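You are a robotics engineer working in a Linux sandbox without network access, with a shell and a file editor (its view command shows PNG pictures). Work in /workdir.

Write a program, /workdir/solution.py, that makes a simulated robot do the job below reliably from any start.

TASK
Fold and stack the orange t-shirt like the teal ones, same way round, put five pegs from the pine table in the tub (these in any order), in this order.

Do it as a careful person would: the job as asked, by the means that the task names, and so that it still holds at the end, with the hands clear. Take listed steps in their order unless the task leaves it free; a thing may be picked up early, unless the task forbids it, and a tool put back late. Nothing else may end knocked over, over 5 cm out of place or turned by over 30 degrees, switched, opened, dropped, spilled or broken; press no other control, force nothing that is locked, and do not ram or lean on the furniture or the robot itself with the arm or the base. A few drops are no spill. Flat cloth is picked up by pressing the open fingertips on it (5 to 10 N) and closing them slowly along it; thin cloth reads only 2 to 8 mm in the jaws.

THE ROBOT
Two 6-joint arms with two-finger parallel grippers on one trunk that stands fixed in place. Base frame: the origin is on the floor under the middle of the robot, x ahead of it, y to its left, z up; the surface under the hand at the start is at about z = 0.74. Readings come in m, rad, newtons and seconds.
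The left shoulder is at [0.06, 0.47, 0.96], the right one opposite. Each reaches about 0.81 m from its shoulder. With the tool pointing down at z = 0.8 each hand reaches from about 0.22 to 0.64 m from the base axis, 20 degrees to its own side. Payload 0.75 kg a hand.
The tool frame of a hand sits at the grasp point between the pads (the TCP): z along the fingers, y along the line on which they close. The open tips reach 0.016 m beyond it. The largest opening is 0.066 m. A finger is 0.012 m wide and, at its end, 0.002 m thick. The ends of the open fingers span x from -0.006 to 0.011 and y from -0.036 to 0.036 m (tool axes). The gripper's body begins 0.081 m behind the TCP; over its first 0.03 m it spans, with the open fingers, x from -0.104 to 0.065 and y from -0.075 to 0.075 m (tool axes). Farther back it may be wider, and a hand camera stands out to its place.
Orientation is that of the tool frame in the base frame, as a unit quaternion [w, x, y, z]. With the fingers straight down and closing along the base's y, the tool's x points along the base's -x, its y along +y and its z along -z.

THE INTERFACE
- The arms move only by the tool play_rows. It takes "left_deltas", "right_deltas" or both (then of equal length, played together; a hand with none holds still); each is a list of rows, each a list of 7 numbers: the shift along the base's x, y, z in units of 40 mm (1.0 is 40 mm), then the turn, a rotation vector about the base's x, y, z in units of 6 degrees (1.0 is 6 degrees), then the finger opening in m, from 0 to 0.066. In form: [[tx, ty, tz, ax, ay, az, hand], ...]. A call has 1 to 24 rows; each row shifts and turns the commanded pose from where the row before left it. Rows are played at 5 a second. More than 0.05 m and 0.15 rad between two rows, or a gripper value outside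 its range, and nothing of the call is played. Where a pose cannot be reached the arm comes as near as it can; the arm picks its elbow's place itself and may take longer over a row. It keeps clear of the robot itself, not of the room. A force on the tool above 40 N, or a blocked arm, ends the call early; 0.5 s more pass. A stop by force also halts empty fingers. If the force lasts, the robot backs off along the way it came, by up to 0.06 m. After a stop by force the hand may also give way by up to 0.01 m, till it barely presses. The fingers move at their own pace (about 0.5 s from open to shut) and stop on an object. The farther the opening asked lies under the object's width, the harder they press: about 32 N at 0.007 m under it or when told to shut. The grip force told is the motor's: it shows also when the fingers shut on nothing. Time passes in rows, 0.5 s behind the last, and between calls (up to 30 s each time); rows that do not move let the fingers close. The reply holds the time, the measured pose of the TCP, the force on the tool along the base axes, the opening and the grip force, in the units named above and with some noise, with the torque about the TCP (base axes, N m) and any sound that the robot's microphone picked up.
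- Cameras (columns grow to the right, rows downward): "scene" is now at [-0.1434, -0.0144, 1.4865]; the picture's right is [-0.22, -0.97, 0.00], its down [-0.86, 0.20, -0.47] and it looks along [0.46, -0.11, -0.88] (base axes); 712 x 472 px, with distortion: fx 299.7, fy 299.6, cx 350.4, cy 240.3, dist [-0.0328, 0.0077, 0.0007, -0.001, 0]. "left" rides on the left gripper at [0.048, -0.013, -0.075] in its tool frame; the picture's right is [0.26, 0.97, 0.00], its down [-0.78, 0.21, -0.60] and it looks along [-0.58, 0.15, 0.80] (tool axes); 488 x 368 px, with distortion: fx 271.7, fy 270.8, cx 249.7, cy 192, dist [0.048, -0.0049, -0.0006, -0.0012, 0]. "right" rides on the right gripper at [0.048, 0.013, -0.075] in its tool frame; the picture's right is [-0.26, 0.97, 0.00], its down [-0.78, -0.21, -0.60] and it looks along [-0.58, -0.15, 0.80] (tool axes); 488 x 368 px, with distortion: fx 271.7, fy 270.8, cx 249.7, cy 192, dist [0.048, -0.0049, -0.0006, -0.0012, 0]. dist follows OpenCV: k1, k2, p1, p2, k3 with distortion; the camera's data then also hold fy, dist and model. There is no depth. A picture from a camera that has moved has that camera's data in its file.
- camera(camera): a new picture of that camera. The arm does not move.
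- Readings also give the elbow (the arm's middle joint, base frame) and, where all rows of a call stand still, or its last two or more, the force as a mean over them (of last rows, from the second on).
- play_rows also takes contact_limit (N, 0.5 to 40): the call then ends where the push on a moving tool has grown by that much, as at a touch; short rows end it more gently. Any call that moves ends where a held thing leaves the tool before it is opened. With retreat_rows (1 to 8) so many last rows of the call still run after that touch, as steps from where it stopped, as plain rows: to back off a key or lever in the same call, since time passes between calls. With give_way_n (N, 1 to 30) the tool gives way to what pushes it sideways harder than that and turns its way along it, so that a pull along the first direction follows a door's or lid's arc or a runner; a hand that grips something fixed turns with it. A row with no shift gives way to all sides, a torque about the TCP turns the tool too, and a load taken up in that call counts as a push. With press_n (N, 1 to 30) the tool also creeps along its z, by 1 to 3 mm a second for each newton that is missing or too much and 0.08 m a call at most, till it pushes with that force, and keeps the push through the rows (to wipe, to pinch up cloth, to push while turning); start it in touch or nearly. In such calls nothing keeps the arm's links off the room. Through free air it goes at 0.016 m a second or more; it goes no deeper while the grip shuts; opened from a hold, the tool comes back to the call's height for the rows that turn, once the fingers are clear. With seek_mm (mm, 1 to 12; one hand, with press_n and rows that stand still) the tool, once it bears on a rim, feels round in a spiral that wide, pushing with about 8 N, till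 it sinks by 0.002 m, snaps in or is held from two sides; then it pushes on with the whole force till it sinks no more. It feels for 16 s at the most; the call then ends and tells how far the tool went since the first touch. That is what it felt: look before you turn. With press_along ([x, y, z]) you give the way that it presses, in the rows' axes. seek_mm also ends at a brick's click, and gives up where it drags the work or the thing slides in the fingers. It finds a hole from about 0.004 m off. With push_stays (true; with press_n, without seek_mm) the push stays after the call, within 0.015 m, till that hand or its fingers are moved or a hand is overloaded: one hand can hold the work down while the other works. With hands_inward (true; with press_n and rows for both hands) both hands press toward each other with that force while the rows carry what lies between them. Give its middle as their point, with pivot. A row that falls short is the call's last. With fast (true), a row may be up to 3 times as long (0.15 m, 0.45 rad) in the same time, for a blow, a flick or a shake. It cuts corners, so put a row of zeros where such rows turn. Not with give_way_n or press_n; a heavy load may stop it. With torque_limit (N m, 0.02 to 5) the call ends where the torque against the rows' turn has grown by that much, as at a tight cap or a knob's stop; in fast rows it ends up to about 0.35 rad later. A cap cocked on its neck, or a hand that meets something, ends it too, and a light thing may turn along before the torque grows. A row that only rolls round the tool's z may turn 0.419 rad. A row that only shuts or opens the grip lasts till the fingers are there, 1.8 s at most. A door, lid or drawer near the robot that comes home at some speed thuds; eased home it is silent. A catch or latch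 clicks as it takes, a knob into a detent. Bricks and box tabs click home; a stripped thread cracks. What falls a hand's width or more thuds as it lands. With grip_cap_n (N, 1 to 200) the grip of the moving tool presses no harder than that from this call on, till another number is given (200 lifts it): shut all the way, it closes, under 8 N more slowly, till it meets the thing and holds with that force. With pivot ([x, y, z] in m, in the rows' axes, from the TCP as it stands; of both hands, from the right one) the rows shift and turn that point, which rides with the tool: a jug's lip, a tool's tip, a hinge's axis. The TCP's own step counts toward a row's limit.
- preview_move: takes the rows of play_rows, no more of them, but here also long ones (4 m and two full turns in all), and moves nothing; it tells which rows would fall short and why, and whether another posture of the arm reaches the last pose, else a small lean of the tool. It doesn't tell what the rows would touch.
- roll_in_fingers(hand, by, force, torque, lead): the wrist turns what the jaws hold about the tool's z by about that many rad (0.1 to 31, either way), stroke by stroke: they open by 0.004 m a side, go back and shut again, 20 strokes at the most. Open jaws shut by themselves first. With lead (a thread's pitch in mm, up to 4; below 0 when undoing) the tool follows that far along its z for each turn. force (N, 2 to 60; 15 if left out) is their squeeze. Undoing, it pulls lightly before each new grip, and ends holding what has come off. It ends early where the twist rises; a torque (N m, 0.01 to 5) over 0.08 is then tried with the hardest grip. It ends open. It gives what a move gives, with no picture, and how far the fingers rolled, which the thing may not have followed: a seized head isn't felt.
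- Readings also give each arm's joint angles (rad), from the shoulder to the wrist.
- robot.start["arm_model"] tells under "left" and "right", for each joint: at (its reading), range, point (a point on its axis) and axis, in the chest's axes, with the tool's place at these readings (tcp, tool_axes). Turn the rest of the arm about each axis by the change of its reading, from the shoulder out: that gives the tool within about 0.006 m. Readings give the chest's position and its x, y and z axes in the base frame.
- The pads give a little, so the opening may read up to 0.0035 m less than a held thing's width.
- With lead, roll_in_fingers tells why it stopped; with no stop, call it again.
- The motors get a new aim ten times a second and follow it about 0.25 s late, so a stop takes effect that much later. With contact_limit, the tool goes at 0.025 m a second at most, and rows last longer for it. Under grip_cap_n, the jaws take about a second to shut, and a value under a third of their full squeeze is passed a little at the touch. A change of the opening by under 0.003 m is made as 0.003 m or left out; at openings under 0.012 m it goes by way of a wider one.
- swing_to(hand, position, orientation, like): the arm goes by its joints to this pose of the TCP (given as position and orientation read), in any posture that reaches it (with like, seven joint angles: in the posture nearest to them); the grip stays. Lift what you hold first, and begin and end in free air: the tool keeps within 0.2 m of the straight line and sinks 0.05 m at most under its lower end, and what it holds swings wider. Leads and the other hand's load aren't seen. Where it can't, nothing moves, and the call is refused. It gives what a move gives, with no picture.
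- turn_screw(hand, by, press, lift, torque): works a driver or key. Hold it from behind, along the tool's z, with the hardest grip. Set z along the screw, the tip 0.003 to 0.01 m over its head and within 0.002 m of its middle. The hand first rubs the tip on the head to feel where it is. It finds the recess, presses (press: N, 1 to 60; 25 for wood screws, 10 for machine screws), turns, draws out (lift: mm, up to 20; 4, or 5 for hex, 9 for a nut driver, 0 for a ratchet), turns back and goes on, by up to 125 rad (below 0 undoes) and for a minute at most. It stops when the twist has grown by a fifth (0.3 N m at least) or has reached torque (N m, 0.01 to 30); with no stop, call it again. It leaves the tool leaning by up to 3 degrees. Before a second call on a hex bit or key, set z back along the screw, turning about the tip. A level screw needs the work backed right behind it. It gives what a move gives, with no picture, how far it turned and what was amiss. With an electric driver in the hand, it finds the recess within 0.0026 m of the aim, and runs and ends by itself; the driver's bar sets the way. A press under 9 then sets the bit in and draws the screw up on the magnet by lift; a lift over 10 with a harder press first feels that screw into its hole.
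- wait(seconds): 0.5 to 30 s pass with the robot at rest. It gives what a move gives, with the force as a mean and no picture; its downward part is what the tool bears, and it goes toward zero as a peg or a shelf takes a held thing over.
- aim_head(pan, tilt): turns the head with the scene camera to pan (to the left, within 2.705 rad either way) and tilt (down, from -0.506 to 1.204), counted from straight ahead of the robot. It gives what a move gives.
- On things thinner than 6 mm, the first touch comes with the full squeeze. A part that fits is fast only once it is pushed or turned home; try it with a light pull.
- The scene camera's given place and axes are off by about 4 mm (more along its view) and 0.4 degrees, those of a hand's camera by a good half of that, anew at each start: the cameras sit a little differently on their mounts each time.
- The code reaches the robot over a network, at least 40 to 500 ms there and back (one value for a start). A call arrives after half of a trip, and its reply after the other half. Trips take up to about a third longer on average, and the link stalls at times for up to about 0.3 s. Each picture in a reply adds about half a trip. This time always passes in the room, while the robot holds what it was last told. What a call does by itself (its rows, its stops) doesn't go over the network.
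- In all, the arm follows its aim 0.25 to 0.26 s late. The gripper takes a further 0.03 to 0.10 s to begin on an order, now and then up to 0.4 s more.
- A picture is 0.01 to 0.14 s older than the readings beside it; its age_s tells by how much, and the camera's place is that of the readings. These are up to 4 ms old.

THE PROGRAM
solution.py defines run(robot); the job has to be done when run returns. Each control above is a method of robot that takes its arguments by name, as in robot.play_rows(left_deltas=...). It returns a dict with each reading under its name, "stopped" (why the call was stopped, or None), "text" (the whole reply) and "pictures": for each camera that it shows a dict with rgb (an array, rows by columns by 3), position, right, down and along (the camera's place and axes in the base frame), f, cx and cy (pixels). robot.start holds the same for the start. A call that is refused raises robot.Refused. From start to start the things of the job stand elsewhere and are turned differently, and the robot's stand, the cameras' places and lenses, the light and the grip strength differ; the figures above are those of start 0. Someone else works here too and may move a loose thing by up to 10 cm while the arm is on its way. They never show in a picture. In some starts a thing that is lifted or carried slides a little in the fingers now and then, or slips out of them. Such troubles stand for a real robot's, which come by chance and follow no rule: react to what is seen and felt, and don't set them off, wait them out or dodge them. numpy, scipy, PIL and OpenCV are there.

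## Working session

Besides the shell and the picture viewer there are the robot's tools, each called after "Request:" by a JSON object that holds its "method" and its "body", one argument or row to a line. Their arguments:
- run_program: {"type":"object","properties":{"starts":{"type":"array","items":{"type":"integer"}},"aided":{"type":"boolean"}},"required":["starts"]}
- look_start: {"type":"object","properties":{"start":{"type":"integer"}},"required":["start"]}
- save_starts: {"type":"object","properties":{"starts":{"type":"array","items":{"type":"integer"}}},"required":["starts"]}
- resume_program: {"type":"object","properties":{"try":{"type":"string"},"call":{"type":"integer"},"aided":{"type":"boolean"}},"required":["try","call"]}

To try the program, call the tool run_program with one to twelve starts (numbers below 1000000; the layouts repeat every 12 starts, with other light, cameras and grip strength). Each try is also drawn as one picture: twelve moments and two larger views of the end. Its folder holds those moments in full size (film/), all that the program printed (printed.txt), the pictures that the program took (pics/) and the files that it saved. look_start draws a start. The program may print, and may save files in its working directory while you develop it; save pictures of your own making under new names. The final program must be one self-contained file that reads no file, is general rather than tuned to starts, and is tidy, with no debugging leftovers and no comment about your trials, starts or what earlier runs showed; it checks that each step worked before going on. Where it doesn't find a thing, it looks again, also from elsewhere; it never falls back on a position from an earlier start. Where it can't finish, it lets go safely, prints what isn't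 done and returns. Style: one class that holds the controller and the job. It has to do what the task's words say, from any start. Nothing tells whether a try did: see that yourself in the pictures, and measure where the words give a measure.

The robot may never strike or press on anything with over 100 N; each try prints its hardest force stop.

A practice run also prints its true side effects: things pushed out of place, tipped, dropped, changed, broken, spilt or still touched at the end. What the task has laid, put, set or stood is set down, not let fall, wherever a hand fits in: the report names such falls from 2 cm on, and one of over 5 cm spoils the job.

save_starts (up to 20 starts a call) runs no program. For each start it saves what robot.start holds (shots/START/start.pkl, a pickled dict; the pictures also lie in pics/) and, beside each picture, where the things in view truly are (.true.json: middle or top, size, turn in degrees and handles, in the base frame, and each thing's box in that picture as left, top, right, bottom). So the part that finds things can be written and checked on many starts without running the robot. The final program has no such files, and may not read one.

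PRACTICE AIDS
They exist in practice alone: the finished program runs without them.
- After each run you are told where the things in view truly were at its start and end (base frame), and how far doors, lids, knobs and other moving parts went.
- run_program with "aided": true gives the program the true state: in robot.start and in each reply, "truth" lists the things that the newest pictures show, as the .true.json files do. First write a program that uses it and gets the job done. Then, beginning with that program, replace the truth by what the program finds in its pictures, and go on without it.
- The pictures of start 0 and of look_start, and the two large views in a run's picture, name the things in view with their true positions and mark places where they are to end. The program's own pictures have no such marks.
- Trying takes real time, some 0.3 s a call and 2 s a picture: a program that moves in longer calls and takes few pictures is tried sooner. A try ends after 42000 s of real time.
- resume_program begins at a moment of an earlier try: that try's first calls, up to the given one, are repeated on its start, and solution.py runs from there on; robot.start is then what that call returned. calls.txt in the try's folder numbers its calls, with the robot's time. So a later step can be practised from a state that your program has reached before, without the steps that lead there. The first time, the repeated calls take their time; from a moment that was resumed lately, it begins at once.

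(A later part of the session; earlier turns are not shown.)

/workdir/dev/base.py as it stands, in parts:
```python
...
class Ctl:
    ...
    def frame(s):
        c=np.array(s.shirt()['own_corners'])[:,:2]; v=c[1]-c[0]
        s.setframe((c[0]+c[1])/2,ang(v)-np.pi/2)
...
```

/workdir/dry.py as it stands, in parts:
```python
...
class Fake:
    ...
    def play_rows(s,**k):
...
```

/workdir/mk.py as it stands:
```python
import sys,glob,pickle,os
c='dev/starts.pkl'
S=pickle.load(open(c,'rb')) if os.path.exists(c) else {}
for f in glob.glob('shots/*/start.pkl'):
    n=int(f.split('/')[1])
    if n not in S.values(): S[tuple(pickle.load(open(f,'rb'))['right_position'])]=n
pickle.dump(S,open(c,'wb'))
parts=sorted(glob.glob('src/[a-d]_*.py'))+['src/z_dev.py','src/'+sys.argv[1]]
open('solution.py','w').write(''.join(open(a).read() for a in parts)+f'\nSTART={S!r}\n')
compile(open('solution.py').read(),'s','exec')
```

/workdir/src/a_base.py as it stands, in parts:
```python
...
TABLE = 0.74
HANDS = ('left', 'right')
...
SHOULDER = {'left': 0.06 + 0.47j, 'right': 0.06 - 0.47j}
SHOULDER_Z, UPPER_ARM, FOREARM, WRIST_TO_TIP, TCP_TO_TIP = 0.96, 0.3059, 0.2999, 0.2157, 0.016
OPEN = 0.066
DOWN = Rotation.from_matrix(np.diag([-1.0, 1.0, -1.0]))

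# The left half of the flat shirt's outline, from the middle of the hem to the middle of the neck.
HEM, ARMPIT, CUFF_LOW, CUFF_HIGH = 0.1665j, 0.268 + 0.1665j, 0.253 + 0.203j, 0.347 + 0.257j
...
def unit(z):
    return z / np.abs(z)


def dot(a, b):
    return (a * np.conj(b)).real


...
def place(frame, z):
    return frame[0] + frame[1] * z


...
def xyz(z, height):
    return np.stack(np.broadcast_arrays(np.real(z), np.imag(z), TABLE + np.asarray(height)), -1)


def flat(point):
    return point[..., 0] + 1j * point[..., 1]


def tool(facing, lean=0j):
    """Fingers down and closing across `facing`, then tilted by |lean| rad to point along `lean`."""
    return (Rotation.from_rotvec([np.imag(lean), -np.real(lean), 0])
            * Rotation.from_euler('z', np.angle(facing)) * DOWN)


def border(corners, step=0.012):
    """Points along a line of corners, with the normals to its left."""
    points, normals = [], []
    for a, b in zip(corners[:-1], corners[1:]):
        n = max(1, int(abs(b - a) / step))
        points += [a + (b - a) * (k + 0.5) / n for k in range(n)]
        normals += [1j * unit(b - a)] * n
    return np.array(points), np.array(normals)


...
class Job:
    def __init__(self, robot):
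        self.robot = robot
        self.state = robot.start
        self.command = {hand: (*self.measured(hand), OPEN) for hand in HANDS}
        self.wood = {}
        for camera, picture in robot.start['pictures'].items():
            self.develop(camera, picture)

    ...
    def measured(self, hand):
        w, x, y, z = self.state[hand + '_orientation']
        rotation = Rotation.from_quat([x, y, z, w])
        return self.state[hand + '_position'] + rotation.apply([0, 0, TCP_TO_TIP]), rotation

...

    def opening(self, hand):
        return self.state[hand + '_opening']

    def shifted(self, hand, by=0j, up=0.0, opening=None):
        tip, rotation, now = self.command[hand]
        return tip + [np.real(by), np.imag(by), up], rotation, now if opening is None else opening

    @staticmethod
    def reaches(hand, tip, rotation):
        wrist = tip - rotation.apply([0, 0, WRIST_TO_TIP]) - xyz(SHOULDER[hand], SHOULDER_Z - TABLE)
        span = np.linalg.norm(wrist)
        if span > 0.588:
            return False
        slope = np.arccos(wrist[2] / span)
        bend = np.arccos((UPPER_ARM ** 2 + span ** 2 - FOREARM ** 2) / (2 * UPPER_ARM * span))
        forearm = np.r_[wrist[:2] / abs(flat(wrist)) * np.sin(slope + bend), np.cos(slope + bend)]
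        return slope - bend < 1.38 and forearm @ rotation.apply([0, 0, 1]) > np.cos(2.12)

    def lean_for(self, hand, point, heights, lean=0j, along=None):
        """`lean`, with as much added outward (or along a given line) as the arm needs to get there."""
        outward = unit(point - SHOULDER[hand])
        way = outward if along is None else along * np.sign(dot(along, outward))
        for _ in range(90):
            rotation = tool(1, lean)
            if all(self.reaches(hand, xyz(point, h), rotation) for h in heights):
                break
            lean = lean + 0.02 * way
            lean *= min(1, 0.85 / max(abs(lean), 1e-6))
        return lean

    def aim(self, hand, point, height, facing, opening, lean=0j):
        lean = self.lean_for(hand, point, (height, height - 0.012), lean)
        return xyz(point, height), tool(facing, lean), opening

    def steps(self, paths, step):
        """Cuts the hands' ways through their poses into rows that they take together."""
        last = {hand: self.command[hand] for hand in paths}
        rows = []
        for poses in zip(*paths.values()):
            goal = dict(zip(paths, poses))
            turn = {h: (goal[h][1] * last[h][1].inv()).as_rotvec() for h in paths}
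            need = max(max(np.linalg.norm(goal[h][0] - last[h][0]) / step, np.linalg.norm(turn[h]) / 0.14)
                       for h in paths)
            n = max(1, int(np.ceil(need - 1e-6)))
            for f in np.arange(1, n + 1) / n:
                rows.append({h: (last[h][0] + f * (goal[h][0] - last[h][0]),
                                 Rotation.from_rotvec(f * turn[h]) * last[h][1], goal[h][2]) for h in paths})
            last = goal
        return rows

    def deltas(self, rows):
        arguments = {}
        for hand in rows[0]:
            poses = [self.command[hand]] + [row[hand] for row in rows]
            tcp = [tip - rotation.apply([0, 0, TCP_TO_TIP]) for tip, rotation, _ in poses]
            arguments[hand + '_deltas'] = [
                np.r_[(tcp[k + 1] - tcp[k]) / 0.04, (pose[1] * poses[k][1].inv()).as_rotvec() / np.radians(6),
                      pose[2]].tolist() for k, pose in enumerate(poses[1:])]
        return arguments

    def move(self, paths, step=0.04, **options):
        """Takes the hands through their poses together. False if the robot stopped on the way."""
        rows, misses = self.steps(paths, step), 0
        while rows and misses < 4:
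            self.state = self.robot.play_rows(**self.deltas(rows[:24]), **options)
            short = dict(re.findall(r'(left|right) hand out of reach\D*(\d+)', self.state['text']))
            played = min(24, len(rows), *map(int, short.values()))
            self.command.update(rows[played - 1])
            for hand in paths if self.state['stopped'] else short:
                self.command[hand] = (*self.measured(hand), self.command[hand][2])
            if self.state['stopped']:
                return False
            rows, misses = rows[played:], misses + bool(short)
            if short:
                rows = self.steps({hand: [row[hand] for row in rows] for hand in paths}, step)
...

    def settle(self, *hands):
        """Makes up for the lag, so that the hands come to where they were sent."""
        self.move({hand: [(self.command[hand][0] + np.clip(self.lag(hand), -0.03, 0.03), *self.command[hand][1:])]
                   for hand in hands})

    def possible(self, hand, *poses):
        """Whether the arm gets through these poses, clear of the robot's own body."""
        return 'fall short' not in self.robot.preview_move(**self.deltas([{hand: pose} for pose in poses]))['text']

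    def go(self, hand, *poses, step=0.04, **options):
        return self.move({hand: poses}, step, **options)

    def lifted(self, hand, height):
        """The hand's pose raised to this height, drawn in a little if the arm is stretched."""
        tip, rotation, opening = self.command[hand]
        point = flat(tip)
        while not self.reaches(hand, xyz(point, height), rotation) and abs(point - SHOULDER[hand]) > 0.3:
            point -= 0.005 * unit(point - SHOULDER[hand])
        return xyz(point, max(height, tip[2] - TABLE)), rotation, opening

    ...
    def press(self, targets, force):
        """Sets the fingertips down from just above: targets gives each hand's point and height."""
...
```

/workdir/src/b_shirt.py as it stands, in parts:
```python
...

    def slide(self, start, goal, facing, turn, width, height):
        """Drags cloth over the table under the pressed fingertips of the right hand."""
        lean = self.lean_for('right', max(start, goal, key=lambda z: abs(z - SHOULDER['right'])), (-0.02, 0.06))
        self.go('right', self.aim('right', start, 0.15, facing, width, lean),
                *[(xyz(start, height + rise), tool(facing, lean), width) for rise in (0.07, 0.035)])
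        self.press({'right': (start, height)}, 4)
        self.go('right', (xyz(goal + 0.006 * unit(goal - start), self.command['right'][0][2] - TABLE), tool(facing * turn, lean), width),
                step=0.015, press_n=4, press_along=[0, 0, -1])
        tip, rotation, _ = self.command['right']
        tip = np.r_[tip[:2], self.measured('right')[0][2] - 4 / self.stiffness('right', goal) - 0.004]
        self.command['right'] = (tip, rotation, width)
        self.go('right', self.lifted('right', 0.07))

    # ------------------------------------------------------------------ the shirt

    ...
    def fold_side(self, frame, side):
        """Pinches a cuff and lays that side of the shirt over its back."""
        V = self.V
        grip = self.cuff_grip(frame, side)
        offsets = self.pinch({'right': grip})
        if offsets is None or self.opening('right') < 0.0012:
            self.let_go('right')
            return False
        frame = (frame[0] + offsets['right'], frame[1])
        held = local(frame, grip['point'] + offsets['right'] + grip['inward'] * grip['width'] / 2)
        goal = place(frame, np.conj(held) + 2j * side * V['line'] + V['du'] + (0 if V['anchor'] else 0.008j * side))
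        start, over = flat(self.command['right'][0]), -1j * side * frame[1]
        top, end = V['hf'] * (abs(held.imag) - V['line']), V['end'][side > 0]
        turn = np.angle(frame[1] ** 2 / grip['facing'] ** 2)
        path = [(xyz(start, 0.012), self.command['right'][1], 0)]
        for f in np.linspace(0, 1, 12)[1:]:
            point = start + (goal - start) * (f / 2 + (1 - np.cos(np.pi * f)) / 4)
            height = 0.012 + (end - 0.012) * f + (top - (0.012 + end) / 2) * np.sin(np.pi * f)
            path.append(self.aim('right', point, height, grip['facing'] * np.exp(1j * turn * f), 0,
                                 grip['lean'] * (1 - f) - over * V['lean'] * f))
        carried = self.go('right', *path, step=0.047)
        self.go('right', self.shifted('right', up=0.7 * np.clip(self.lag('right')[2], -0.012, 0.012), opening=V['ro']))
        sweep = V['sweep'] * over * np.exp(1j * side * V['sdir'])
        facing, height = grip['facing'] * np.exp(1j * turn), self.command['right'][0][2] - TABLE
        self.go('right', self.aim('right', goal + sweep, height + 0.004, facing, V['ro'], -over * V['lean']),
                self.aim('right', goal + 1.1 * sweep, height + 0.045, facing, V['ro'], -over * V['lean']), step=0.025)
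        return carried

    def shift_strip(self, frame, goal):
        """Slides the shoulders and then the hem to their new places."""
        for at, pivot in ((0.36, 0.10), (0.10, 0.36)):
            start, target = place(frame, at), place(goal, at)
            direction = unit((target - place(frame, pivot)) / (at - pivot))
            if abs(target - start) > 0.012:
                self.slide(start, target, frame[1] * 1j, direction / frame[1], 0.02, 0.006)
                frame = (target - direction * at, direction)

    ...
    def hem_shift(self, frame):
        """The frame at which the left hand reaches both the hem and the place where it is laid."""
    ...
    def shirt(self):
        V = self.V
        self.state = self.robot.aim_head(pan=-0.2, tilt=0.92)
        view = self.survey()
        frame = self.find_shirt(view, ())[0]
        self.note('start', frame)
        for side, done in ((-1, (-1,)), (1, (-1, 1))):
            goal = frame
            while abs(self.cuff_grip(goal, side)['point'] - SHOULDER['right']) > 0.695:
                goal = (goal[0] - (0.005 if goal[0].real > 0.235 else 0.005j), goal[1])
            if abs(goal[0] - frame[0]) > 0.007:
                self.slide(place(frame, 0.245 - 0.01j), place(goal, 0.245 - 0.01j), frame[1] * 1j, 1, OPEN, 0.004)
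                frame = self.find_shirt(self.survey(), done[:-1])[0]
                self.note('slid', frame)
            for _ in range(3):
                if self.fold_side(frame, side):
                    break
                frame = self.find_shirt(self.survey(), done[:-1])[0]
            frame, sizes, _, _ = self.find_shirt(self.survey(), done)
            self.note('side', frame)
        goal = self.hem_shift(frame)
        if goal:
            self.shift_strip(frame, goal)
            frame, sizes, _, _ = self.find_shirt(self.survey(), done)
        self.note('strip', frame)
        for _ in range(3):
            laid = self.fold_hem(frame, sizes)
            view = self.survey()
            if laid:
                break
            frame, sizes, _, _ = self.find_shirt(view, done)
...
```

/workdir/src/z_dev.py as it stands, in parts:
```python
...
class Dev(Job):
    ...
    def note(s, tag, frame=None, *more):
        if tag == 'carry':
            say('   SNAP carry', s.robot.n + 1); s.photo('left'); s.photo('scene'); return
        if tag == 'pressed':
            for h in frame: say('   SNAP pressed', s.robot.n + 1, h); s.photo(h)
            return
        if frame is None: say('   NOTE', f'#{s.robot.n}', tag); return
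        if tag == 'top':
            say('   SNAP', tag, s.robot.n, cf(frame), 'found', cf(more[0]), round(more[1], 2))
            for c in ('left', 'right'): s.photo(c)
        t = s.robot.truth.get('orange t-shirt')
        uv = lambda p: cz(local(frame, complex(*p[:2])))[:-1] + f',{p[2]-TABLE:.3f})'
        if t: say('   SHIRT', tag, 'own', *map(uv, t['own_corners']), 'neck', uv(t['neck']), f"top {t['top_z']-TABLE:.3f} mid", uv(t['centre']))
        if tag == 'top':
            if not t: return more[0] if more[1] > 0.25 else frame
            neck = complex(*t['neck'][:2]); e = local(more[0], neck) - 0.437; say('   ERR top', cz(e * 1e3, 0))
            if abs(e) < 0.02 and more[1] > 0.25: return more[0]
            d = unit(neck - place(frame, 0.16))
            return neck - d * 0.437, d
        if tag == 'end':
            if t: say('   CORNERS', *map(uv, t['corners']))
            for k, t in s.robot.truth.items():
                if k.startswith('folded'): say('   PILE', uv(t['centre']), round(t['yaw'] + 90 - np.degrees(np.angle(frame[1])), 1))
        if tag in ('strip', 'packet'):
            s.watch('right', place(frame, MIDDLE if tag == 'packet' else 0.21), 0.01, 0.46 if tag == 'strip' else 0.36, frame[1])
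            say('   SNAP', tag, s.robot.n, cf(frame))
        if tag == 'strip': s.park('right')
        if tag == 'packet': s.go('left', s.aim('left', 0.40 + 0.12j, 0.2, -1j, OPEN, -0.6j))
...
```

View /workdir/pics/b.png

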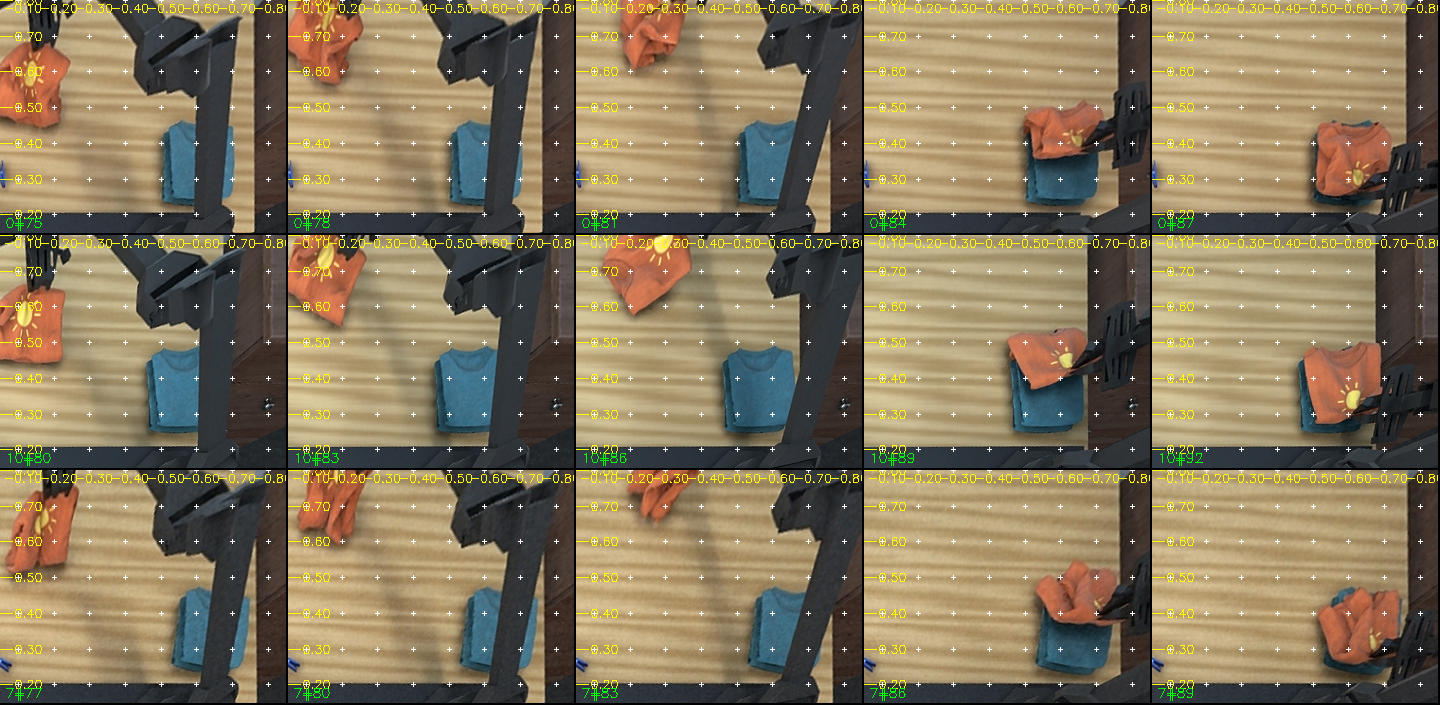

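```bash
cd /workdir; python3 - <<'E'
s=open('src/a_base.py').read()
def sub(a,b,new):
    global s
    i=s.index(a); j=s.index(b,i); s=s[:i]+new+s[j:]
s=s.replace("OPEN = 0.066\n","OPEN = 0.066\n# How far friction keeps the wrist, the elbow, the shoulder and the waist behind their commands (rad).\nPLAY = np.array([0.01, 0.017, 0.017, 0.007])\n")
s=s.replace('''def border(corners''','''def posture(rotation):
    """The facing and the lean from which `tool` makes this rotation."""
    fingers = rotation.apply([0, 0, 1])
    lean = flat(fingers) / np.sinc(np.arccos(min(1, -fingers[2])) / np.pi)
    return -flat((DOWN * tool(1, lean).inv() * rotation).apply([1, 0, 0])), lean


def joints(hand, tip, rotation):
    """Angles, places and axes of the wrist, the elbow, the shoulder and the waist for a pose."""
    shoulder, fingers = xyz(SHOULDER[hand], SHOULDER_Z - TABLE), rotation.apply([0, 0, 1])
    wrist = tip - WRIST_TO_TIP * fingers
    span, out = np.linalg.norm(wrist - shoulder), unit(flat(wrist - shoulder))
    bend = np.arccos(min(1, (UPPER_ARM ** 2 + span ** 2 - FOREARM ** 2) / (2 * UPPER_ARM * span)))
    pitch = np.arccos((wrist - shoulder)[2] / span) - bend
    elbow = shoulder + UPPER_ARM * np.array([out.real * np.sin(pitch), out.imag * np.sin(pitch), np.cos(pitch)])
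    hinge, level = np.cross(wrist - elbow, fingers), [-out.imag, out.real, 0]
    angles = [np.arctan2(np.linalg.norm(hinge), (wrist - elbow) @ fingers), 2 * bend, pitch, np.angle(out)]
    axes = [hinge / (np.linalg.norm(hinge) + 1e-3), level, level, [0, 0, 1]]
    return np.array(angles), [wrist, elbow, shoulder, shoulder], np.array(axes)


def between(hand, a, b, f):
    """The pose at a share of the way between two others; the wrist never turns through its stop."""
    yaws, leans = [], []
    for tip, rotation, _ in (a, b):
        (facing, lean), outward = posture(rotation), flat(tip) - SHOULDER[hand]
        yaws.append(np.angle(outward) + np.angle(facing / outward))
        leans.append(lean)
    return a[0] + f * (b[0] - a[0]), tool(np.exp(1j * np.dot(yaws, [1 - f, f])), np.dot(leans, [1 - f, f])), b[2]


def border(corners''')
s=s.replace('''        self.wood = {}
''','''        self.sent = dict(self.command)
        self.lead = {hand: np.zeros(4) for hand in HANDS}
        self.wood = {}
''')
sub("    @staticmethod\n    def reaches","    def lean_for",'''    @staticmethod
    def reaches(hand, tip, rotation):
        wrist, elbow, shoulder, _ = joints(hand, tip, rotation)[0]
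        return wrist < 2.12 and elbow > 0.62 and shoulder < 1.38

''')
sub("    def steps(","    def settle(",'''    def steps(self, paths, step):
        """Cuts the hands' ways through their poses into rows that they take together.

        A row holds for each hand the pose wanted, the pose to send and the joints' lead: each joint
        is sent ahead, the way it moves, by as much as its friction will hold it back.
        """
        def advance(hand, state, pose):
            angles, pivots, axes = joints(hand, *pose[:2])
            lead = np.clip(state[2] + 3 * (angles - joints(hand, *state[0][:2])[0]), -PLAY, PLAY)
            tip, rotation, opening = pose
            for pivot, turn in zip(pivots, Rotation.from_rotvec(axes * lead[:, None])):
                tip, rotation = pivot + turn.apply(tip - pivot), turn * rotation
            return pose, (tip, rotation, opening), lead

        def short_enough(a, b):
            return (np.linalg.norm(b[0][0] - a[0][0]) <= step + 1e-6 and np.linalg.norm(b[1][0] - a[1][0]) < 0.047
                    and (b[1][1] * a[1][1].inv()).magnitude() < 0.148)

        rows = [{hand: (self.command[hand], self.sent[hand], self.lead[hand]) for hand in paths}]
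        for poses in zip(*paths.values()):
            first, done, stride = rows[-1], 0.0, 1.0
            while done < 1:
                f = min(1.0, done + stride)
                row = {hand: advance(hand, rows[-1][hand], between(hand, first[hand][0], pose, f))
                       for hand, pose in zip(paths, poses)}
                if stride < 1e-3 or all(short_enough(rows[-1][hand], row[hand]) for hand in paths):
                    rows.append(row)
                    done, stride = f, stride * 1.4
                else:
                    stride *= 0.8
        return rows[1:]

    def deltas(self, paths):
        arguments = {}
        for hand, path in paths.items():
            poses = [self.sent[hand], *path]
            tcp = [tip - rotation.apply([0, 0, TCP_TO_TIP]) for tip, rotation, _ in poses]
            arguments[hand + '_deltas'] = [
                np.r_[(tcp[k + 1] - tcp[k]) / 0.04, (pose[1] * poses[k][1].inv()).as_rotvec() / np.radians(6),
                      pose[2]].tolist() for k, pose in enumerate(path)]
        return arguments

    def move(self, paths, step=0.04, **options):
        """Takes the hands through their poses together. False if they didn't get to the end."""
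        rows, misses = self.steps(paths, step), 0
        while rows and misses < 4:
            self.state = self.robot.play_rows(**self.deltas({h: [row[h][1] for row in rows[:24]] for h in paths}), **options)
            short = dict(re.findall(r'(left|right) hand out of reach\\D*(\\d+)', self.state['text']))
            played = min(24, len(rows), *map(int, short.values()))
            for hand in paths:
                self.command[hand], self.sent[hand], self.lead[hand] = rows[played - 1][hand]
            for hand in paths if self.state['stopped'] else short:
                self.command[hand] = self.sent[hand] = (*self.measured(hand), self.command[hand][2])
                self.lead[hand] = np.zeros(4)
            if self.state['stopped']:
                return False
            rows, misses = rows[played:], misses + bool(short)
            if short:
                rows = self.steps({hand: [row[hand][0] for row in rows] for hand in paths}, step)
        return not rows

''')
s=s.replace("self.deltas([{hand: pose} for pose in poses])","self.deltas({hand: poses})")
open('src/a_base.py','w').write(s)

s=open('src/b_shirt.py').read()
sub("    def slide(","    # ------------------------------------------------------------------ the shirt",'''    def slide(self, hand, start, goal, facing, turn, width, height):
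        """Drags something over the table under the pressed fingertips."""
        lean = self.lean_for(hand, max(start, goal, key=lambda z: abs(z - SHOULDER[hand])), (height - 0.02, 0.06))
        self.go(hand, self.aim(hand, start, 0.12, facing, width, lean),
                *[(xyz(start, height + rise), tool(facing, lean), width) for rise in (0.07, 0.035)])
        self.press({hand: (start, height)}, 4)
        self.go(hand, (xyz(goal, self.command[hand][0][2] - TABLE), tool(facing * turn, lean), width),
                step=0.015, **self.V['sl'])
        self.go(hand, self.lifted(hand, 0.07))

''')
sub("        start, over = flat(self.command['right'][0]), -1j * side * frame[1]","        carried =",'''        start, over = flat(self.command['right'][0]), -1j * side * frame[1]
        top, end = V['H'][side > 0], V['end'][side > 0]
        turn = np.angle(frame[1] ** 2 / grip['facing'] ** 2)
        path = [(xyz(start, 0.015), self.command['right'][1], 0)]
        for f in (0.05, 0.12, 0.2, 0.3, 0.42, 0.55, 0.7, 0.85, 1):
            point = start + (goal - start) * f + frame[1] * V['bow'][side > 0] * np.sin(np.pi * f)
            height = np.interp(f, [0, 0.12, 0.3, 0.55, 1], [0.015, 0.8 * top, top, top, end])
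            path.append(self.aim('right', point, height, grip['facing'] * np.exp(1j * turn * f), 0,
                                 grip['lean'] * (1 - f) - over * V['lean'] * f))
''')
s=s.replace("self.slide(start, target, frame[1] * 1j, direction / frame[1], 0.02, 0.006)","self.slide('right', start, target, frame[1] * 1j, direction / frame[1], 0.02, 0.005)")
s=s.replace("self.slide(place(frame, 0.245 - 0.01j), place(goal, 0.245 - 0.01j), frame[1] * 1j, 1, OPEN, 0.004)","self.shift_strip(frame, goal)")
s=s.replace("if abs(goal[0] - frame[0]) > 0.007:","if abs(goal[0] - frame[0]) > 0.018:").replace("SHOULDER['right']) > 0.695:","SHOULDER['right']) > 0.685:")
s=s.replace('''        goal = self.hem_shift(frame)
        if goal:''','''        if V.get('stop') == 'sides':
            return self.note('strip', frame)
        goal = self.hem_shift(frame)
        if goal:''')
open('src/b_shirt.py','w').write(s)
s=open('src/z_dev.py').read()
s=s.replace("            for h in frame: say","            for h in frame if s.V.get('snap') else (): say")
open('src/z_dev.py','w').write(s)
E
cat > src/v15.py <<'E'
BASE = {'w': 0.04, 'in': 0.003, **dict(at=0.5, anchor=1, line=0.098, du=0.016, H=(0.05, 0.05), bow=(0, 0), end=(0.02, 0.032), lean=0.61, ro=0.012, sweep=0.055, sdir=0.3,
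        cap={}, sl={}, only='shirt', stop='sides')}
def variant(n):
    k = [0, 1, 2, 3, 4, 5, 6, 7, 8, 9, 10, 11].index(n); V = {}
    H = [0.035, 0.05, 0.065]
    V.update(H=(H[k % 3], H[(k + 1) % 3]), bow=([0, -0.025][k // 3 % 2], [-0.025, 0][k // 3 % 2]))
    if k >= 6: V.update(w=0.032)
    return V
E
python3 mk.py v15.py && time timeout 300 python3 dry.py 4,0 2>&1 | tail; grep -h -E "^(fold_side|fold_hem|u_turn)" runs/014_start{1,3,5,7,9,11}/log.txt | grep -E "o=[0-9]\." | grep -o "g=[0-9]*" | tr -d 'g=' | sort -n | tr '\n' ' '; echo;  grep -h -E "^(fold_side|fold_hem|u_turn)" runs/014_start{0,2,4,6,8,10}/log.txt | grep -E "o=[0-9]\." | grep -o "g=[0-9]*" | tr -d 'g=' | sort -n | tr '\n' ' '
```

```text
   reach right [0.554 0.03  0.771] 0.59 pinch fold_side
   reach right [0.562 0.021 0.76 ] 0.59 press pinch
   reach right [0.564 0.019 0.751] 0.591 press pinch
   reach right [0.565 0.017 0.745] 0.591 press pinch
   reach right [0.565 0.013 0.756] 0.586 pinch fold_side
   reach right [0.565 0.01  0.755] 0.584 pinch fold_side
   reach right [0.566 0.007 0.755] 0.582 pinch fold_side
4 rows 275
0 rows 179
                                                                3 3 3 4 4 4 4 7 8 9 9 9 9 12 16 16 16 16 17 17 17 17 17 17 18 18 18 18 18 19 21 22 22 22 23 27 27 27 27 27 27 27 27 27 27 29 29 29 29 32 32 32 32 32 32 32 32 33 33 33 33 33 33 34 
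                                                                        5 9 10 12 12 12 13 15 15 16 16 19 20 20 20 21 21 21 21 21 21 21 23 23 23 23 23 26 27 27 27 27 27 27 27 27 27 27 27 27 27 27 27 27 27 27 27 27 28 28 28 28 28 29 31 31 31 31 31 31 31 31 31 32 32 32 32 32 32 32 32 32 
real	0m1.545s
user	0m1.550s
sys	0m0.116s
```

Request:
{"method": "run_program", "body": {
  "starts": [0,1,2,3,4,5,6,7,8,9,10,11],
  "aided": true
}}

```text
start 0: the program ran to its end; ended at 47 s after 28 calls; force stops 0; side effects: none; picture: runs/015_start0/film.png
truly, at the start (base frame, m): orange t-shirt middle [0.441, -0.265, 0.742], its own corners (two of the hem, then the upper outer ends) [[0.228, -0.454, 0.742], [0.193, -0.123, 0.742], [0.529, -0.001, 0.743], [0.582, -0.504, 0.743]], the middle of its top edge [0.643, -0.243, 0.742], 100% lying open; peg middle [0.304, 0.161, 0.748], turned 112.0 degrees; peg tub top [0.739, 0.26, 0.744], turned 75.0 degrees; peg middle [0.327, -0.06, 0.748], turned -169.0 degrees; peg middle [0.59, 0.117, 0.748], turned -60.0 degrees; peg middle [0.236, 0.002, 0.748], turned 89.0 degrees; peg middle [0.469, 0.12, 0.748], turned -23.0 degrees
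truly, at the end (base frame, m): orange t-shirt middle [0.447, -0.261, 0.748], its own corners (two of the hem, then the upper outer ends) [[0.235, -0.349, 0.747], [0.22, -0.26, 0.747], [0.575, -0.28, 0.762], [0.585, -0.236, 0.757]], the middle of its top edge [0.641, -0.233, 0.742], 50% lying open; peg middle [0.304, 0.161, 0.748], turned 112.0 degrees; peg tub top [0.739, 0.26, 0.744], turned 75.0 degrees; peg middle [0.327, -0.06, 0.748], turned -169.0 degrees; peg middle [0.59, 0.117, 0.748], turned -60.0 degrees; peg middle [0.236, 0.002, 0.748], turned 89.0 degrees; peg middle [0.469, 0.12, 0.748], turned -23.0 degrees; folded teal t-shirt middle [0.356, -0.616, 0.771], turned -90.0 degrees; folded teal t-shirt middle [0.355, -0.613, 0.75], turned -93.0 degrees

start 1: the program ran to its end; ended at 50 s after 29 calls; force stops 0; side effects: none; picture: runs/015_start1/film.png
truly, at the start (base frame, m): orange t-shirt middle [0.441, -0.264, 0.742], its own corners (two of the hem, then the upper outer ends) [[0.228, -0.454, 0.742], [0.193, -0.123, 0.742], [0.529, -0.001, 0.743], [0.582, -0.503, 0.743]], the middle of its top edge [0.643, -0.243, 0.742], 100% lying open; peg middle [0.417, 0.182, 0.748], turned -141.0 degrees; peg tub top [0.699, 0.211, 0.744], turned -175.0 degrees; peg middle [0.51, 0.152, 0.748], turned 153.0 degrees; peg middle [0.346, -0.03, 0.748], turned -105.0 degrees; peg middle [0.472, 0.042, 0.748], turned -131.0 degrees; peg middle [0.368, 0.058, 0.748], turned -47.0 degrees
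truly, at the end (base frame, m): orange t-shirt middle [0.451, -0.271, 0.748], its own corners (two of the hem, then the upper outer ends) [[0.225, -0.377, 0.748], [0.24, -0.222, 0.748], [0.592, -0.253, 0.782], [0.55, -0.257, 0.761]], the middle of its top edge [0.644, -0.24, 0.742], 57% lying open; peg middle [0.417, 0.182, 0.748], turned -141.0 degrees; peg tub top [0.699, 0.211, 0.744], turned -175.0 degrees; peg middle [0.51, 0.152, 0.748], turned 153.0 degrees; peg middle [0.346, -0.03, 0.748], turned -105.0 degrees; peg middle [0.472, 0.042, 0.748], turned -131.0 degrees; peg middle [0.368, 0.058, 0.748], turned -47.0 degrees; folded teal t-shirt middle [0.36, -0.651, 0.771], turned -80.0 degrees; folded teal t-shirt middle [0.36, -0.642, 0.75], turned -83.0 degrees

start 2: the program ran to its end; ended at 76 s after 44 calls; force stops 0; side effects: none; picture: runs/015_start2/film.png
truly, at the start (base frame, m): orange t-shirt middle [0.473, -0.121, 0.742], its own corners (two of the hem, then the upper outer ends) [[0.259, -0.31, 0.742], [0.226, 0.021, 0.742], [0.562, 0.141, 0.743], [0.612, -0.361, 0.743]], the middle of its top edge [0.675, -0.101, 0.742], 100% lying open; peg middle [0.371, 0.347, 0.748], turned 4.0 degrees; peg tub top [0.597, 0.313, 0.744], turned -99.0 degrees; peg middle [0.732, 0.305, 0.748], turned -12.0 degrees; peg middle [0.358, 0.184, 0.748], turned -87.0 degrees; peg middle [0.265, 0.138, 0.748], turned -62.0 degrees; peg middle [0.496, 0.165, 0.748], turned -126.0 degrees; tub middle [0.597, 0.313, 0.762], turned -99.0 degrees
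truly, at the end (base frame, m): orange t-shirt middle [0.463, -0.187, 0.748], its own corners (two of the hem, then the upper outer ends) [[0.245, -0.3, 0.747], [0.256, -0.183, 0.745], [0.613, -0.175, 0.752], [0.56, -0.125, 0.756]], the middle of its top edge [0.654, -0.144, 0.742], 51% lying open; peg middle [0.371, 0.347, 0.748], turned 4.0 degrees; peg tub top [0.597, 0.313, 0.744], turned -99.0 degrees; peg middle [0.732, 0.305, 0.748], turned -12.0 degrees; peg middle [0.358, 0.184, 0.748], turned -87.0 degrees; peg middle [0.265, 0.138, 0.748], turned -62.0 degrees; peg middle [0.496, 0.165, 0.748], turned -126.0 degrees; folded teal t-shirt middle [0.374, -0.501, 0.771], turned -86.0 degrees; folded teal t-shirt middle [0.374, -0.496, 0.75], turned -89.0 degrees

start 3: the program ran to its end; ended at 67 s after 34 calls; force stops 0; side effects: none; picture: runs/015_start3/film.png
truly, at the start (base frame, m): orange t-shirt middle [0.506, -0.167, 0.742], its own corners (two of the hem, then the upper outer ends) [[0.296, -0.361, 0.742], [0.256, -0.03, 0.742], [0.59, 0.097, 0.743], [0.65, -0.404, 0.743]], the middle of its top edge [0.707, -0.143, 0.742], 100% lying open; peg middle [0.361, 0.118, 0.748], turned 0.0 degrees; peg tub top [0.693, 0.413, 0.744], turned 105.0 degrees; peg middle [0.285, 0.066, 0.748], turned -93.0 degrees; peg middle [0.308, 0.221, 0.748], turned 75.0 degrees; peg middle [0.645, 0.145, 0.748], turned -155.0 degrees; peg middle [0.531, 0.215, 0.748], turned -158.0 degrees; tub middle [0.693, 0.413, 0.762], turned 105.0 degrees
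truly, at the end (base frame, m): orange t-shirt middle [0.504, -0.178, 0.75], its own corners (two of the hem, then the upper outer ends) [[0.283, -0.277, 0.746], [0.299, -0.154, 0.761], [0.649, -0.155, 0.77], [0.608, -0.162, 0.76]], the middle of its top edge [0.691, -0.146, 0.742], 50% lying open; peg middle [0.361, 0.118, 0.748], turned 0.0 degrees; peg tub top [0.693, 0.413, 0.744], turned 105.0 degrees; peg middle [0.285, 0.066, 0.748], turned -93.0 degrees; peg middle [0.308, 0.221, 0.748], turned 75.0 degrees; peg middle [0.645, 0.145, 0.748], turned -155.0 degrees; peg middle [0.531, 0.215, 0.748], turned -158.0 degrees; folded teal t-shirt middle [0.492, -0.535, 0.771], turned -99.0 degrees; folded teal t-shirt middle [0.49, -0.536, 0.75], turned -102.0 degrees

start 4: the program ran to its end; ended at 74 s after 38 calls; force stops 0; side effects: none; picture: runs/015_start4/film.png
truly, at the start (base frame, m): orange t-shirt middle [0.441, -0.064, 0.742], its own corners (two of the hem, then the upper outer ends) [[0.228, -0.254, 0.742], [0.193, 0.077, 0.742], [0.529, 0.199, 0.743], [0.582, -0.303, 0.743]], the middle of its top edge [0.643, -0.043, 0.742], 100% lying open; peg middle [0.445, 0.352, 0.748], turned -130.0 degrees; peg tub top [0.696, 0.247, 0.744], turned -69.0 degrees; peg middle [0.225, 0.296, 0.748], turned -3.0 degrees; peg middle [0.305, 0.368, 0.748], turned 87.0 degrees; peg middle [0.444, 0.209, 0.748], turned 23.0 degrees; peg middle [0.63, 0.395, 0.748], turned 106.0 degrees; folded teal t-shirt middle [0.336, -0.394, 0.771], turned -93.0 degrees; folded teal t-shirt middle [0.334, -0.393, 0.75], turned -95.0 degrees
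truly, at the end (base frame, m): orange t-shirt middle [0.422, -0.175, 0.749], its own corners (two of the hem, then the upper outer ends) [[0.211, -0.282, 0.747], [0.196, -0.134, 0.746], [0.536, -0.132, 0.783], [0.542, -0.133, 0.751]], the middle of its top edge [0.617, -0.136, 0.742], 53% lying open; peg middle [0.445, 0.352, 0.748], turned -130.0 degrees; peg tub top [0.696, 0.247, 0.744], turned -69.0 degrees; peg middle [0.225, 0.296, 0.748], turned -3.0 degrees; peg middle [0.305, 0.368, 0.748], turned 87.0 degrees; peg middle [0.444, 0.209, 0.748], turned 23.0 degrees; peg middle [0.63, 0.395, 0.748], turned 106.0 degrees; folded teal t-shirt middle [0.336, -0.394, 0.771], turned -93.0 degrees; folded teal t-shirt middle [0.334, -0.393, 0.75], turned -95.0 degrees

start 5: the program ran to its end; ended at 47 s after 27 calls; force stops 0; side effects: none; picture: runs/015_start5/film.png
truly, at the start (base frame, m): orange t-shirt middle [0.43, -0.168, 0.742], its own corners (two of the hem, then the upper outer ends) [[0.209, -0.348, 0.742], [0.189, -0.016, 0.742], [0.529, 0.091, 0.743], [0.56, -0.412, 0.743]], the middle of its top edge [0.632, -0.155, 0.742], 100% lying open; peg middle [0.568, 0.142, 0.748], turned 24.0 degrees; peg tub top [0.572, 0.384, 0.744], turned 38.0 degrees; peg middle [0.341, 0.242, 0.748], turned -97.0 degrees; peg middle [0.289, 0.104, 0.748], turned -61.0 degrees; peg middle [0.696, 0.165, 0.748], turned 57.0 degrees; peg middle [0.255, 0.244, 0.748], turned 159.0 degrees; tub middle [0.572, 0.384, 0.762], turned 38.0 degrees
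truly, at the end (base frame, m): orange t-shirt middle [0.436, -0.19, 0.748], its own corners (two of the hem, then the upper outer ends) [[0.207, -0.225, 0.747], [0.242, -0.014, 0.742], [0.541, -0.114, 0.741], [0.56, -0.214, 0.765]], the middle of its top edge [0.63, -0.203, 0.742], 61% lying open; peg middle [0.568, 0.142, 0.748], turned 24.0 degrees; peg tub top [0.572, 0.384, 0.744], turned 38.0 degrees; peg middle [0.341, 0.242, 0.748], turned -97.0 degrees; peg middle [0.289, 0.104, 0.748], turned -61.0 degrees; peg middle [0.696, 0.165, 0.748], turned 57.0 degrees; peg middle [0.255, 0.244, 0.748], turned 159.0 degrees; folded teal t-shirt middle [0.368, -0.522, 0.771], turned -94.0 degrees; folded teal t-shirt middle [0.367, -0.523, 0.75], turned -96.0 degrees; tub middle [0.572, 0.384, 0.762], turned 38.0 degrees

start 6: the program ran to its end; ended at 48 s after 28 calls; force stops 0; side effects: none; picture: runs/015_start6/film.png
truly, at the start (base frame, m): orange t-shirt middle [0.47, -0.166, 0.742], its own corners (two of the hem, then the upper outer ends) [[0.266, -0.365, 0.742], [0.216, -0.036, 0.742], [0.545, 0.1, 0.742], [0.621, -0.399, 0.743]], the middle of its top edge [0.67, -0.136, 0.742], 100% lying open; peg middle [0.349, 0.16, 0.748], turned 10.0 degrees; peg tub top [0.754, 0.379, 0.744], turned -99.0 degrees; peg middle [0.421, 0.223, 0.748], turned 171.0 degrees; peg middle [0.351, 0.246, 0.748], turned -96.0 degrees; peg middle [0.622, 0.283, 0.748], turned 161.0 degrees; peg middle [0.461, 0.147, 0.748], turned -156.0 degrees; tub middle [0.754, 0.379, 0.762], turned -99.0 degrees
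truly, at the end (base frame, m): orange t-shirt middle [0.479, -0.166, 0.748], its own corners (two of the hem, then the upper outer ends) [[0.267, -0.282, 0.747], [0.252, -0.122, 0.746], [0.574, -0.145, 0.791], [0.605, -0.137, 0.762]], the middle of its top edge [0.672, -0.125, 0.742], 54% lying open; peg middle [0.349, 0.16, 0.748], turned 10.0 degrees; peg tub top [0.754, 0.379, 0.744], turned -99.0 degrees; peg middle [0.421, 0.223, 0.748], turned 171.0 degrees; peg middle [0.351, 0.246, 0.748], turned -96.0 degrees; peg middle [0.622, 0.283, 0.748], turned 161.0 degrees; peg middle [0.461, 0.147, 0.748], turned -156.0 degrees; folded teal t-shirt middle [0.333, -0.502, 0.771], turned -89.0 degrees; folded teal t-shirt middle [0.331, -0.499, 0.75], turned -91.0 degrees

start 7: the program ran to its end; ended at 45 s after 27 calls; force stops 0; side effects: none; picture: runs/015_start7/film.png
truly, at the start (base frame, m): orange t-shirt middle [0.456, -0.265, 0.742], its own corners (two of the hem, then the upper outer ends) [[0.253, -0.466, 0.742], [0.201, -0.137, 0.742], [0.53, 0.002, 0.743], [0.609, -0.497, 0.743]], the middle of its top edge [0.656, -0.234, 0.742], 100% lying open; peg middle [0.279, -0.047, 0.748], turned 59.0 degrees; peg tub top [0.727, 0.302, 0.744], turned -100.0 degrees; peg middle [0.403, 0.048, 0.748], turned -93.0 degrees; peg middle [0.268, 0.188, 0.748], turned -10.0 degrees; peg middle [0.536, 0.031, 0.748], turned -4.0 degrees; peg middle [0.574, 0.121, 0.748], turned 94.0 degrees; tub middle [0.727, 0.302, 0.762], turned -100.0 degrees
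truly, at the end (base frame, m): orange t-shirt middle [0.46, -0.259, 0.748], its own corners (two of the hem, then the upper outer ends) [[0.256, -0.371, 0.751], [0.228, -0.245, 0.747], [0.588, -0.277, 0.757], [0.572, -0.191, 0.753]], the middle of its top edge [0.653, -0.221, 0.742], 51% lying open; peg middle [0.279, -0.047, 0.748], turned 59.0 degrees; peg tub top [0.727, 0.302, 0.744], turned -100.0 degrees; peg middle [0.403, 0.048, 0.748], turned -93.0 degrees; peg middle [0.268, 0.188, 0.748], turned -10.0 degrees; peg middle [0.536, 0.031, 0.748], turned -4.0 degrees; peg middle [0.574, 0.121, 0.748], turned 94.0 degrees; folded teal t-shirt middle [0.367, -0.649, 0.771], turned -97.0 degrees; folded teal t-shirt middle [0.365, -0.651, 0.75], turned -99.0 degrees

start 8: the program ran to its end; ended at 48 s after 29 calls; force stops 0; side effects: none; picture: runs/015_start8/film.png
truly, at the start (base frame, m): orange t-shirt middle [0.441, -0.265, 0.742], its own corners (two of the hem, then the upper outer ends) [[0.228, -0.454, 0.742], [0.193, -0.123, 0.742], [0.529, -0.001, 0.743], [0.582, -0.504, 0.743]], the middle of its top edge [0.643, -0.243, 0.742], 100% lying open; peg middle [0.479, 0.058, 0.748], turned 35.0 degrees; peg tub top [0.687, 0.298, 0.744], turned 105.0 degrees; peg middle [0.379, 0.184, 0.748], turned -112.0 degrees; peg middle [0.361, 0.087, 0.748], turned -169.0 degrees; peg middle [0.577, 0.062, 0.748], turned 154.0 degrees; peg middle [0.347, 0.01, 0.748], turned 170.0 degrees
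truly, at the end (base frame, m): orange t-shirt middle [0.448, -0.267, 0.748], its own corners (two of the hem, then the upper outer ends) [[0.229, -0.366, 0.747], [0.223, -0.22, 0.747], [0.584, -0.264, 0.762], [0.556, -0.213, 0.75]], the middle of its top edge [0.645, -0.244, 0.742], 55% lying open; peg middle [0.479, 0.058, 0.748], turned 35.0 degrees; peg tub top [0.687, 0.298, 0.744], turned 105.0 degrees; peg middle [0.379, 0.184, 0.748], turned -112.0 degrees; peg middle [0.361, 0.087, 0.748], turned -169.0 degrees; peg middle [0.577, 0.062, 0.748], turned 154.0 degrees; peg middle [0.347, 0.01, 0.748], turned 170.0 degrees; folded teal t-shirt middle [0.36, -0.629, 0.771], turned -72.0 degrees; folded teal t-shirt middle [0.358, -0.623, 0.75], turned -74.0 degrees

start 9: the program ran to its end; ended at 72 s after 40 calls; force stops 0; side effects: none; picture: runs/015_start9/film.png
truly, at the start (base frame, m): orange t-shirt middle [0.441, -0.065, 0.742], its own corners (two of the hem, then the upper outer ends) [[0.228, -0.254, 0.742], [0.193, 0.077, 0.742], [0.529, 0.199, 0.743], [0.582, -0.304, 0.743]], the middle of its top edge [0.643, -0.043, 0.742], 100% lying open; peg middle [0.477, 0.252, 0.748], turned -14.0 degrees; peg tub top [0.485, 0.381, 0.744], turned 180.0 degrees; peg middle [0.682, 0.378, 0.748], turned 17.0 degrees; peg middle [0.317, 0.33, 0.748], turned 176.0 degrees; peg middle [0.281, 0.264, 0.748], turned -143.0 degrees; peg middle [0.63, 0.251, 0.748], turned 26.0 degrees; tub middle [0.485, 0.381, 0.762], turned 180.0 degrees
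truly, at the end (base frame, m): orange t-shirt middle [0.429, -0.165, 0.748], its own corners (two of the hem, then the upper outer ends) [[0.219, -0.281, 0.747], [0.201, -0.123, 0.75], [0.532, -0.111, 0.76], [0.523, -0.261, 0.752]], the middle of its top edge [0.626, -0.117, 0.742], 55% lying open; peg middle [0.477, 0.252, 0.748], turned -14.0 degrees; peg tub top [0.485, 0.381, 0.744], turned 180.0 degrees; peg middle [0.682, 0.378, 0.748], turned 17.0 degrees; peg middle [0.317, 0.33, 0.748], turned 176.0 degrees; peg middle [0.281, 0.264, 0.748], turned -143.0 degrees; peg middle [0.63, 0.251, 0.748], turned 26.0 degrees; folded teal t-shirt middle [0.408, -0.443, 0.771], turned -78.0 degrees; folded teal t-shirt middle [0.408, -0.434, 0.75], turned -81.0 degrees; tub middle [0.485, 0.381, 0.762], turned 180.0 degrees

start 10: the program ran to its end; ended at 65 s after 36 calls; force stops 0; side effects: none; picture: runs/015_start10/film.png
truly, at the start (base frame, m): orange t-shirt middle [0.488, -0.175, 0.742], its own corners (two of the hem, then the upper outer ends) [[0.275, -0.364, 0.742], [0.24, -0.033, 0.742], [0.576, 0.088, 0.743], [0.628, -0.414, 0.743]], the middle of its top edge [0.69, -0.153, 0.742], 100% lying open; peg middle [0.234, 0.299, 0.748], turned -171.0 degrees; peg tub top [0.745, 0.326, 0.744], turned 103.0 degrees; peg middle [0.57, 0.427, 0.748], turned 174.0 degrees; peg middle [0.42, 0.201, 0.748], turned -153.0 degrees; peg middle [0.536, 0.246, 0.748], turned -16.0 degrees; peg middle [0.606, 0.146, 0.748], turned -41.0 degrees; tub middle [0.745, 0.326, 0.762], turned 103.0 degrees
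truly, at the end (base frame, m): orange t-shirt middle [0.492, -0.17, 0.748], its own corners (two of the hem, then the upper outer ends) [[0.277, -0.277, 0.747], [0.274, -0.135, 0.746], [0.6, -0.117, 0.776], [0.594, -0.115, 0.75]], the middle of its top edge [0.682, -0.145, 0.742], 54% lying open; peg middle [0.234, 0.299, 0.748], turned -171.0 degrees; peg tub top [0.745, 0.326, 0.744], turned 103.0 degrees; peg middle [0.57, 0.427, 0.748], turned 174.0 degrees; peg middle [0.42, 0.201, 0.748], turned -153.0 degrees; peg middle [0.536, 0.246, 0.748], turned -16.0 degrees; peg middle [0.606, 0.146, 0.748], turned -41.0 degrees; folded teal t-shirt middle [0.375, -0.564, 0.771], turned -87.0 degrees; folded teal t-shirt middle [0.375, -0.559, 0.75], turned -89.0 degrees

start 11: the program ran to its end; ended at 49 s after 28 calls; force stops 0; side effects: none; picture: runs/015_start11/film.png
truly, at the start (base frame, m): orange t-shirt middle [0.491, -0.215, 0.742], its own corners (two of the hem, then the upper outer ends) [[0.278, -0.404, 0.742], [0.243, -0.073, 0.742], [0.579, 0.048, 0.743], [0.632, -0.454, 0.743]], the middle of its top edge [0.693, -0.193, 0.742], 100% lying open; peg middle [0.353, 0.138, 0.748], turned 177.0 degrees; peg tub top [0.721, 0.288, 0.744], turned -30.0 degrees; peg middle [0.286, 0.235, 0.748], turned -139.0 degrees; peg middle [0.578, 0.211, 0.748], turned -39.0 degrees; peg middle [0.542, 0.136, 0.748], turned 166.0 degrees; peg middle [0.299, 0.037, 0.748], turned 115.0 degrees; tub middle [0.721, 0.288, 0.762], turned -30.0 degrees
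truly, at the end (base frame, m): orange t-shirt middle [0.502, -0.228, 0.749], its own corners (two of the hem, then the upper outer ends) [[0.276, -0.299, 0.747], [0.294, -0.09, 0.76], [0.615, -0.141, 0.741], [0.618, -0.217, 0.76]], the middle of its top edge [0.697, -0.238, 0.742], 57% lying open; peg middle [0.353, 0.138, 0.748], turned 177.0 degrees; peg tub top [0.721, 0.288, 0.744], turned -30.0 degrees; peg middle [0.286, 0.235, 0.748], turned -139.0 degrees; peg middle [0.578, 0.211, 0.748], turned -39.0 degrees; peg middle [0.542, 0.136, 0.748], turned 166.0 degrees; peg middle [0.299, 0.037, 0.748], turned 115.0 degrees; folded teal t-shirt middle [0.41, -0.588, 0.771], turned -76.0 degrees; folded teal t-shirt middle [0.408, -0.579, 0.75], turned -78.0 degrees
```

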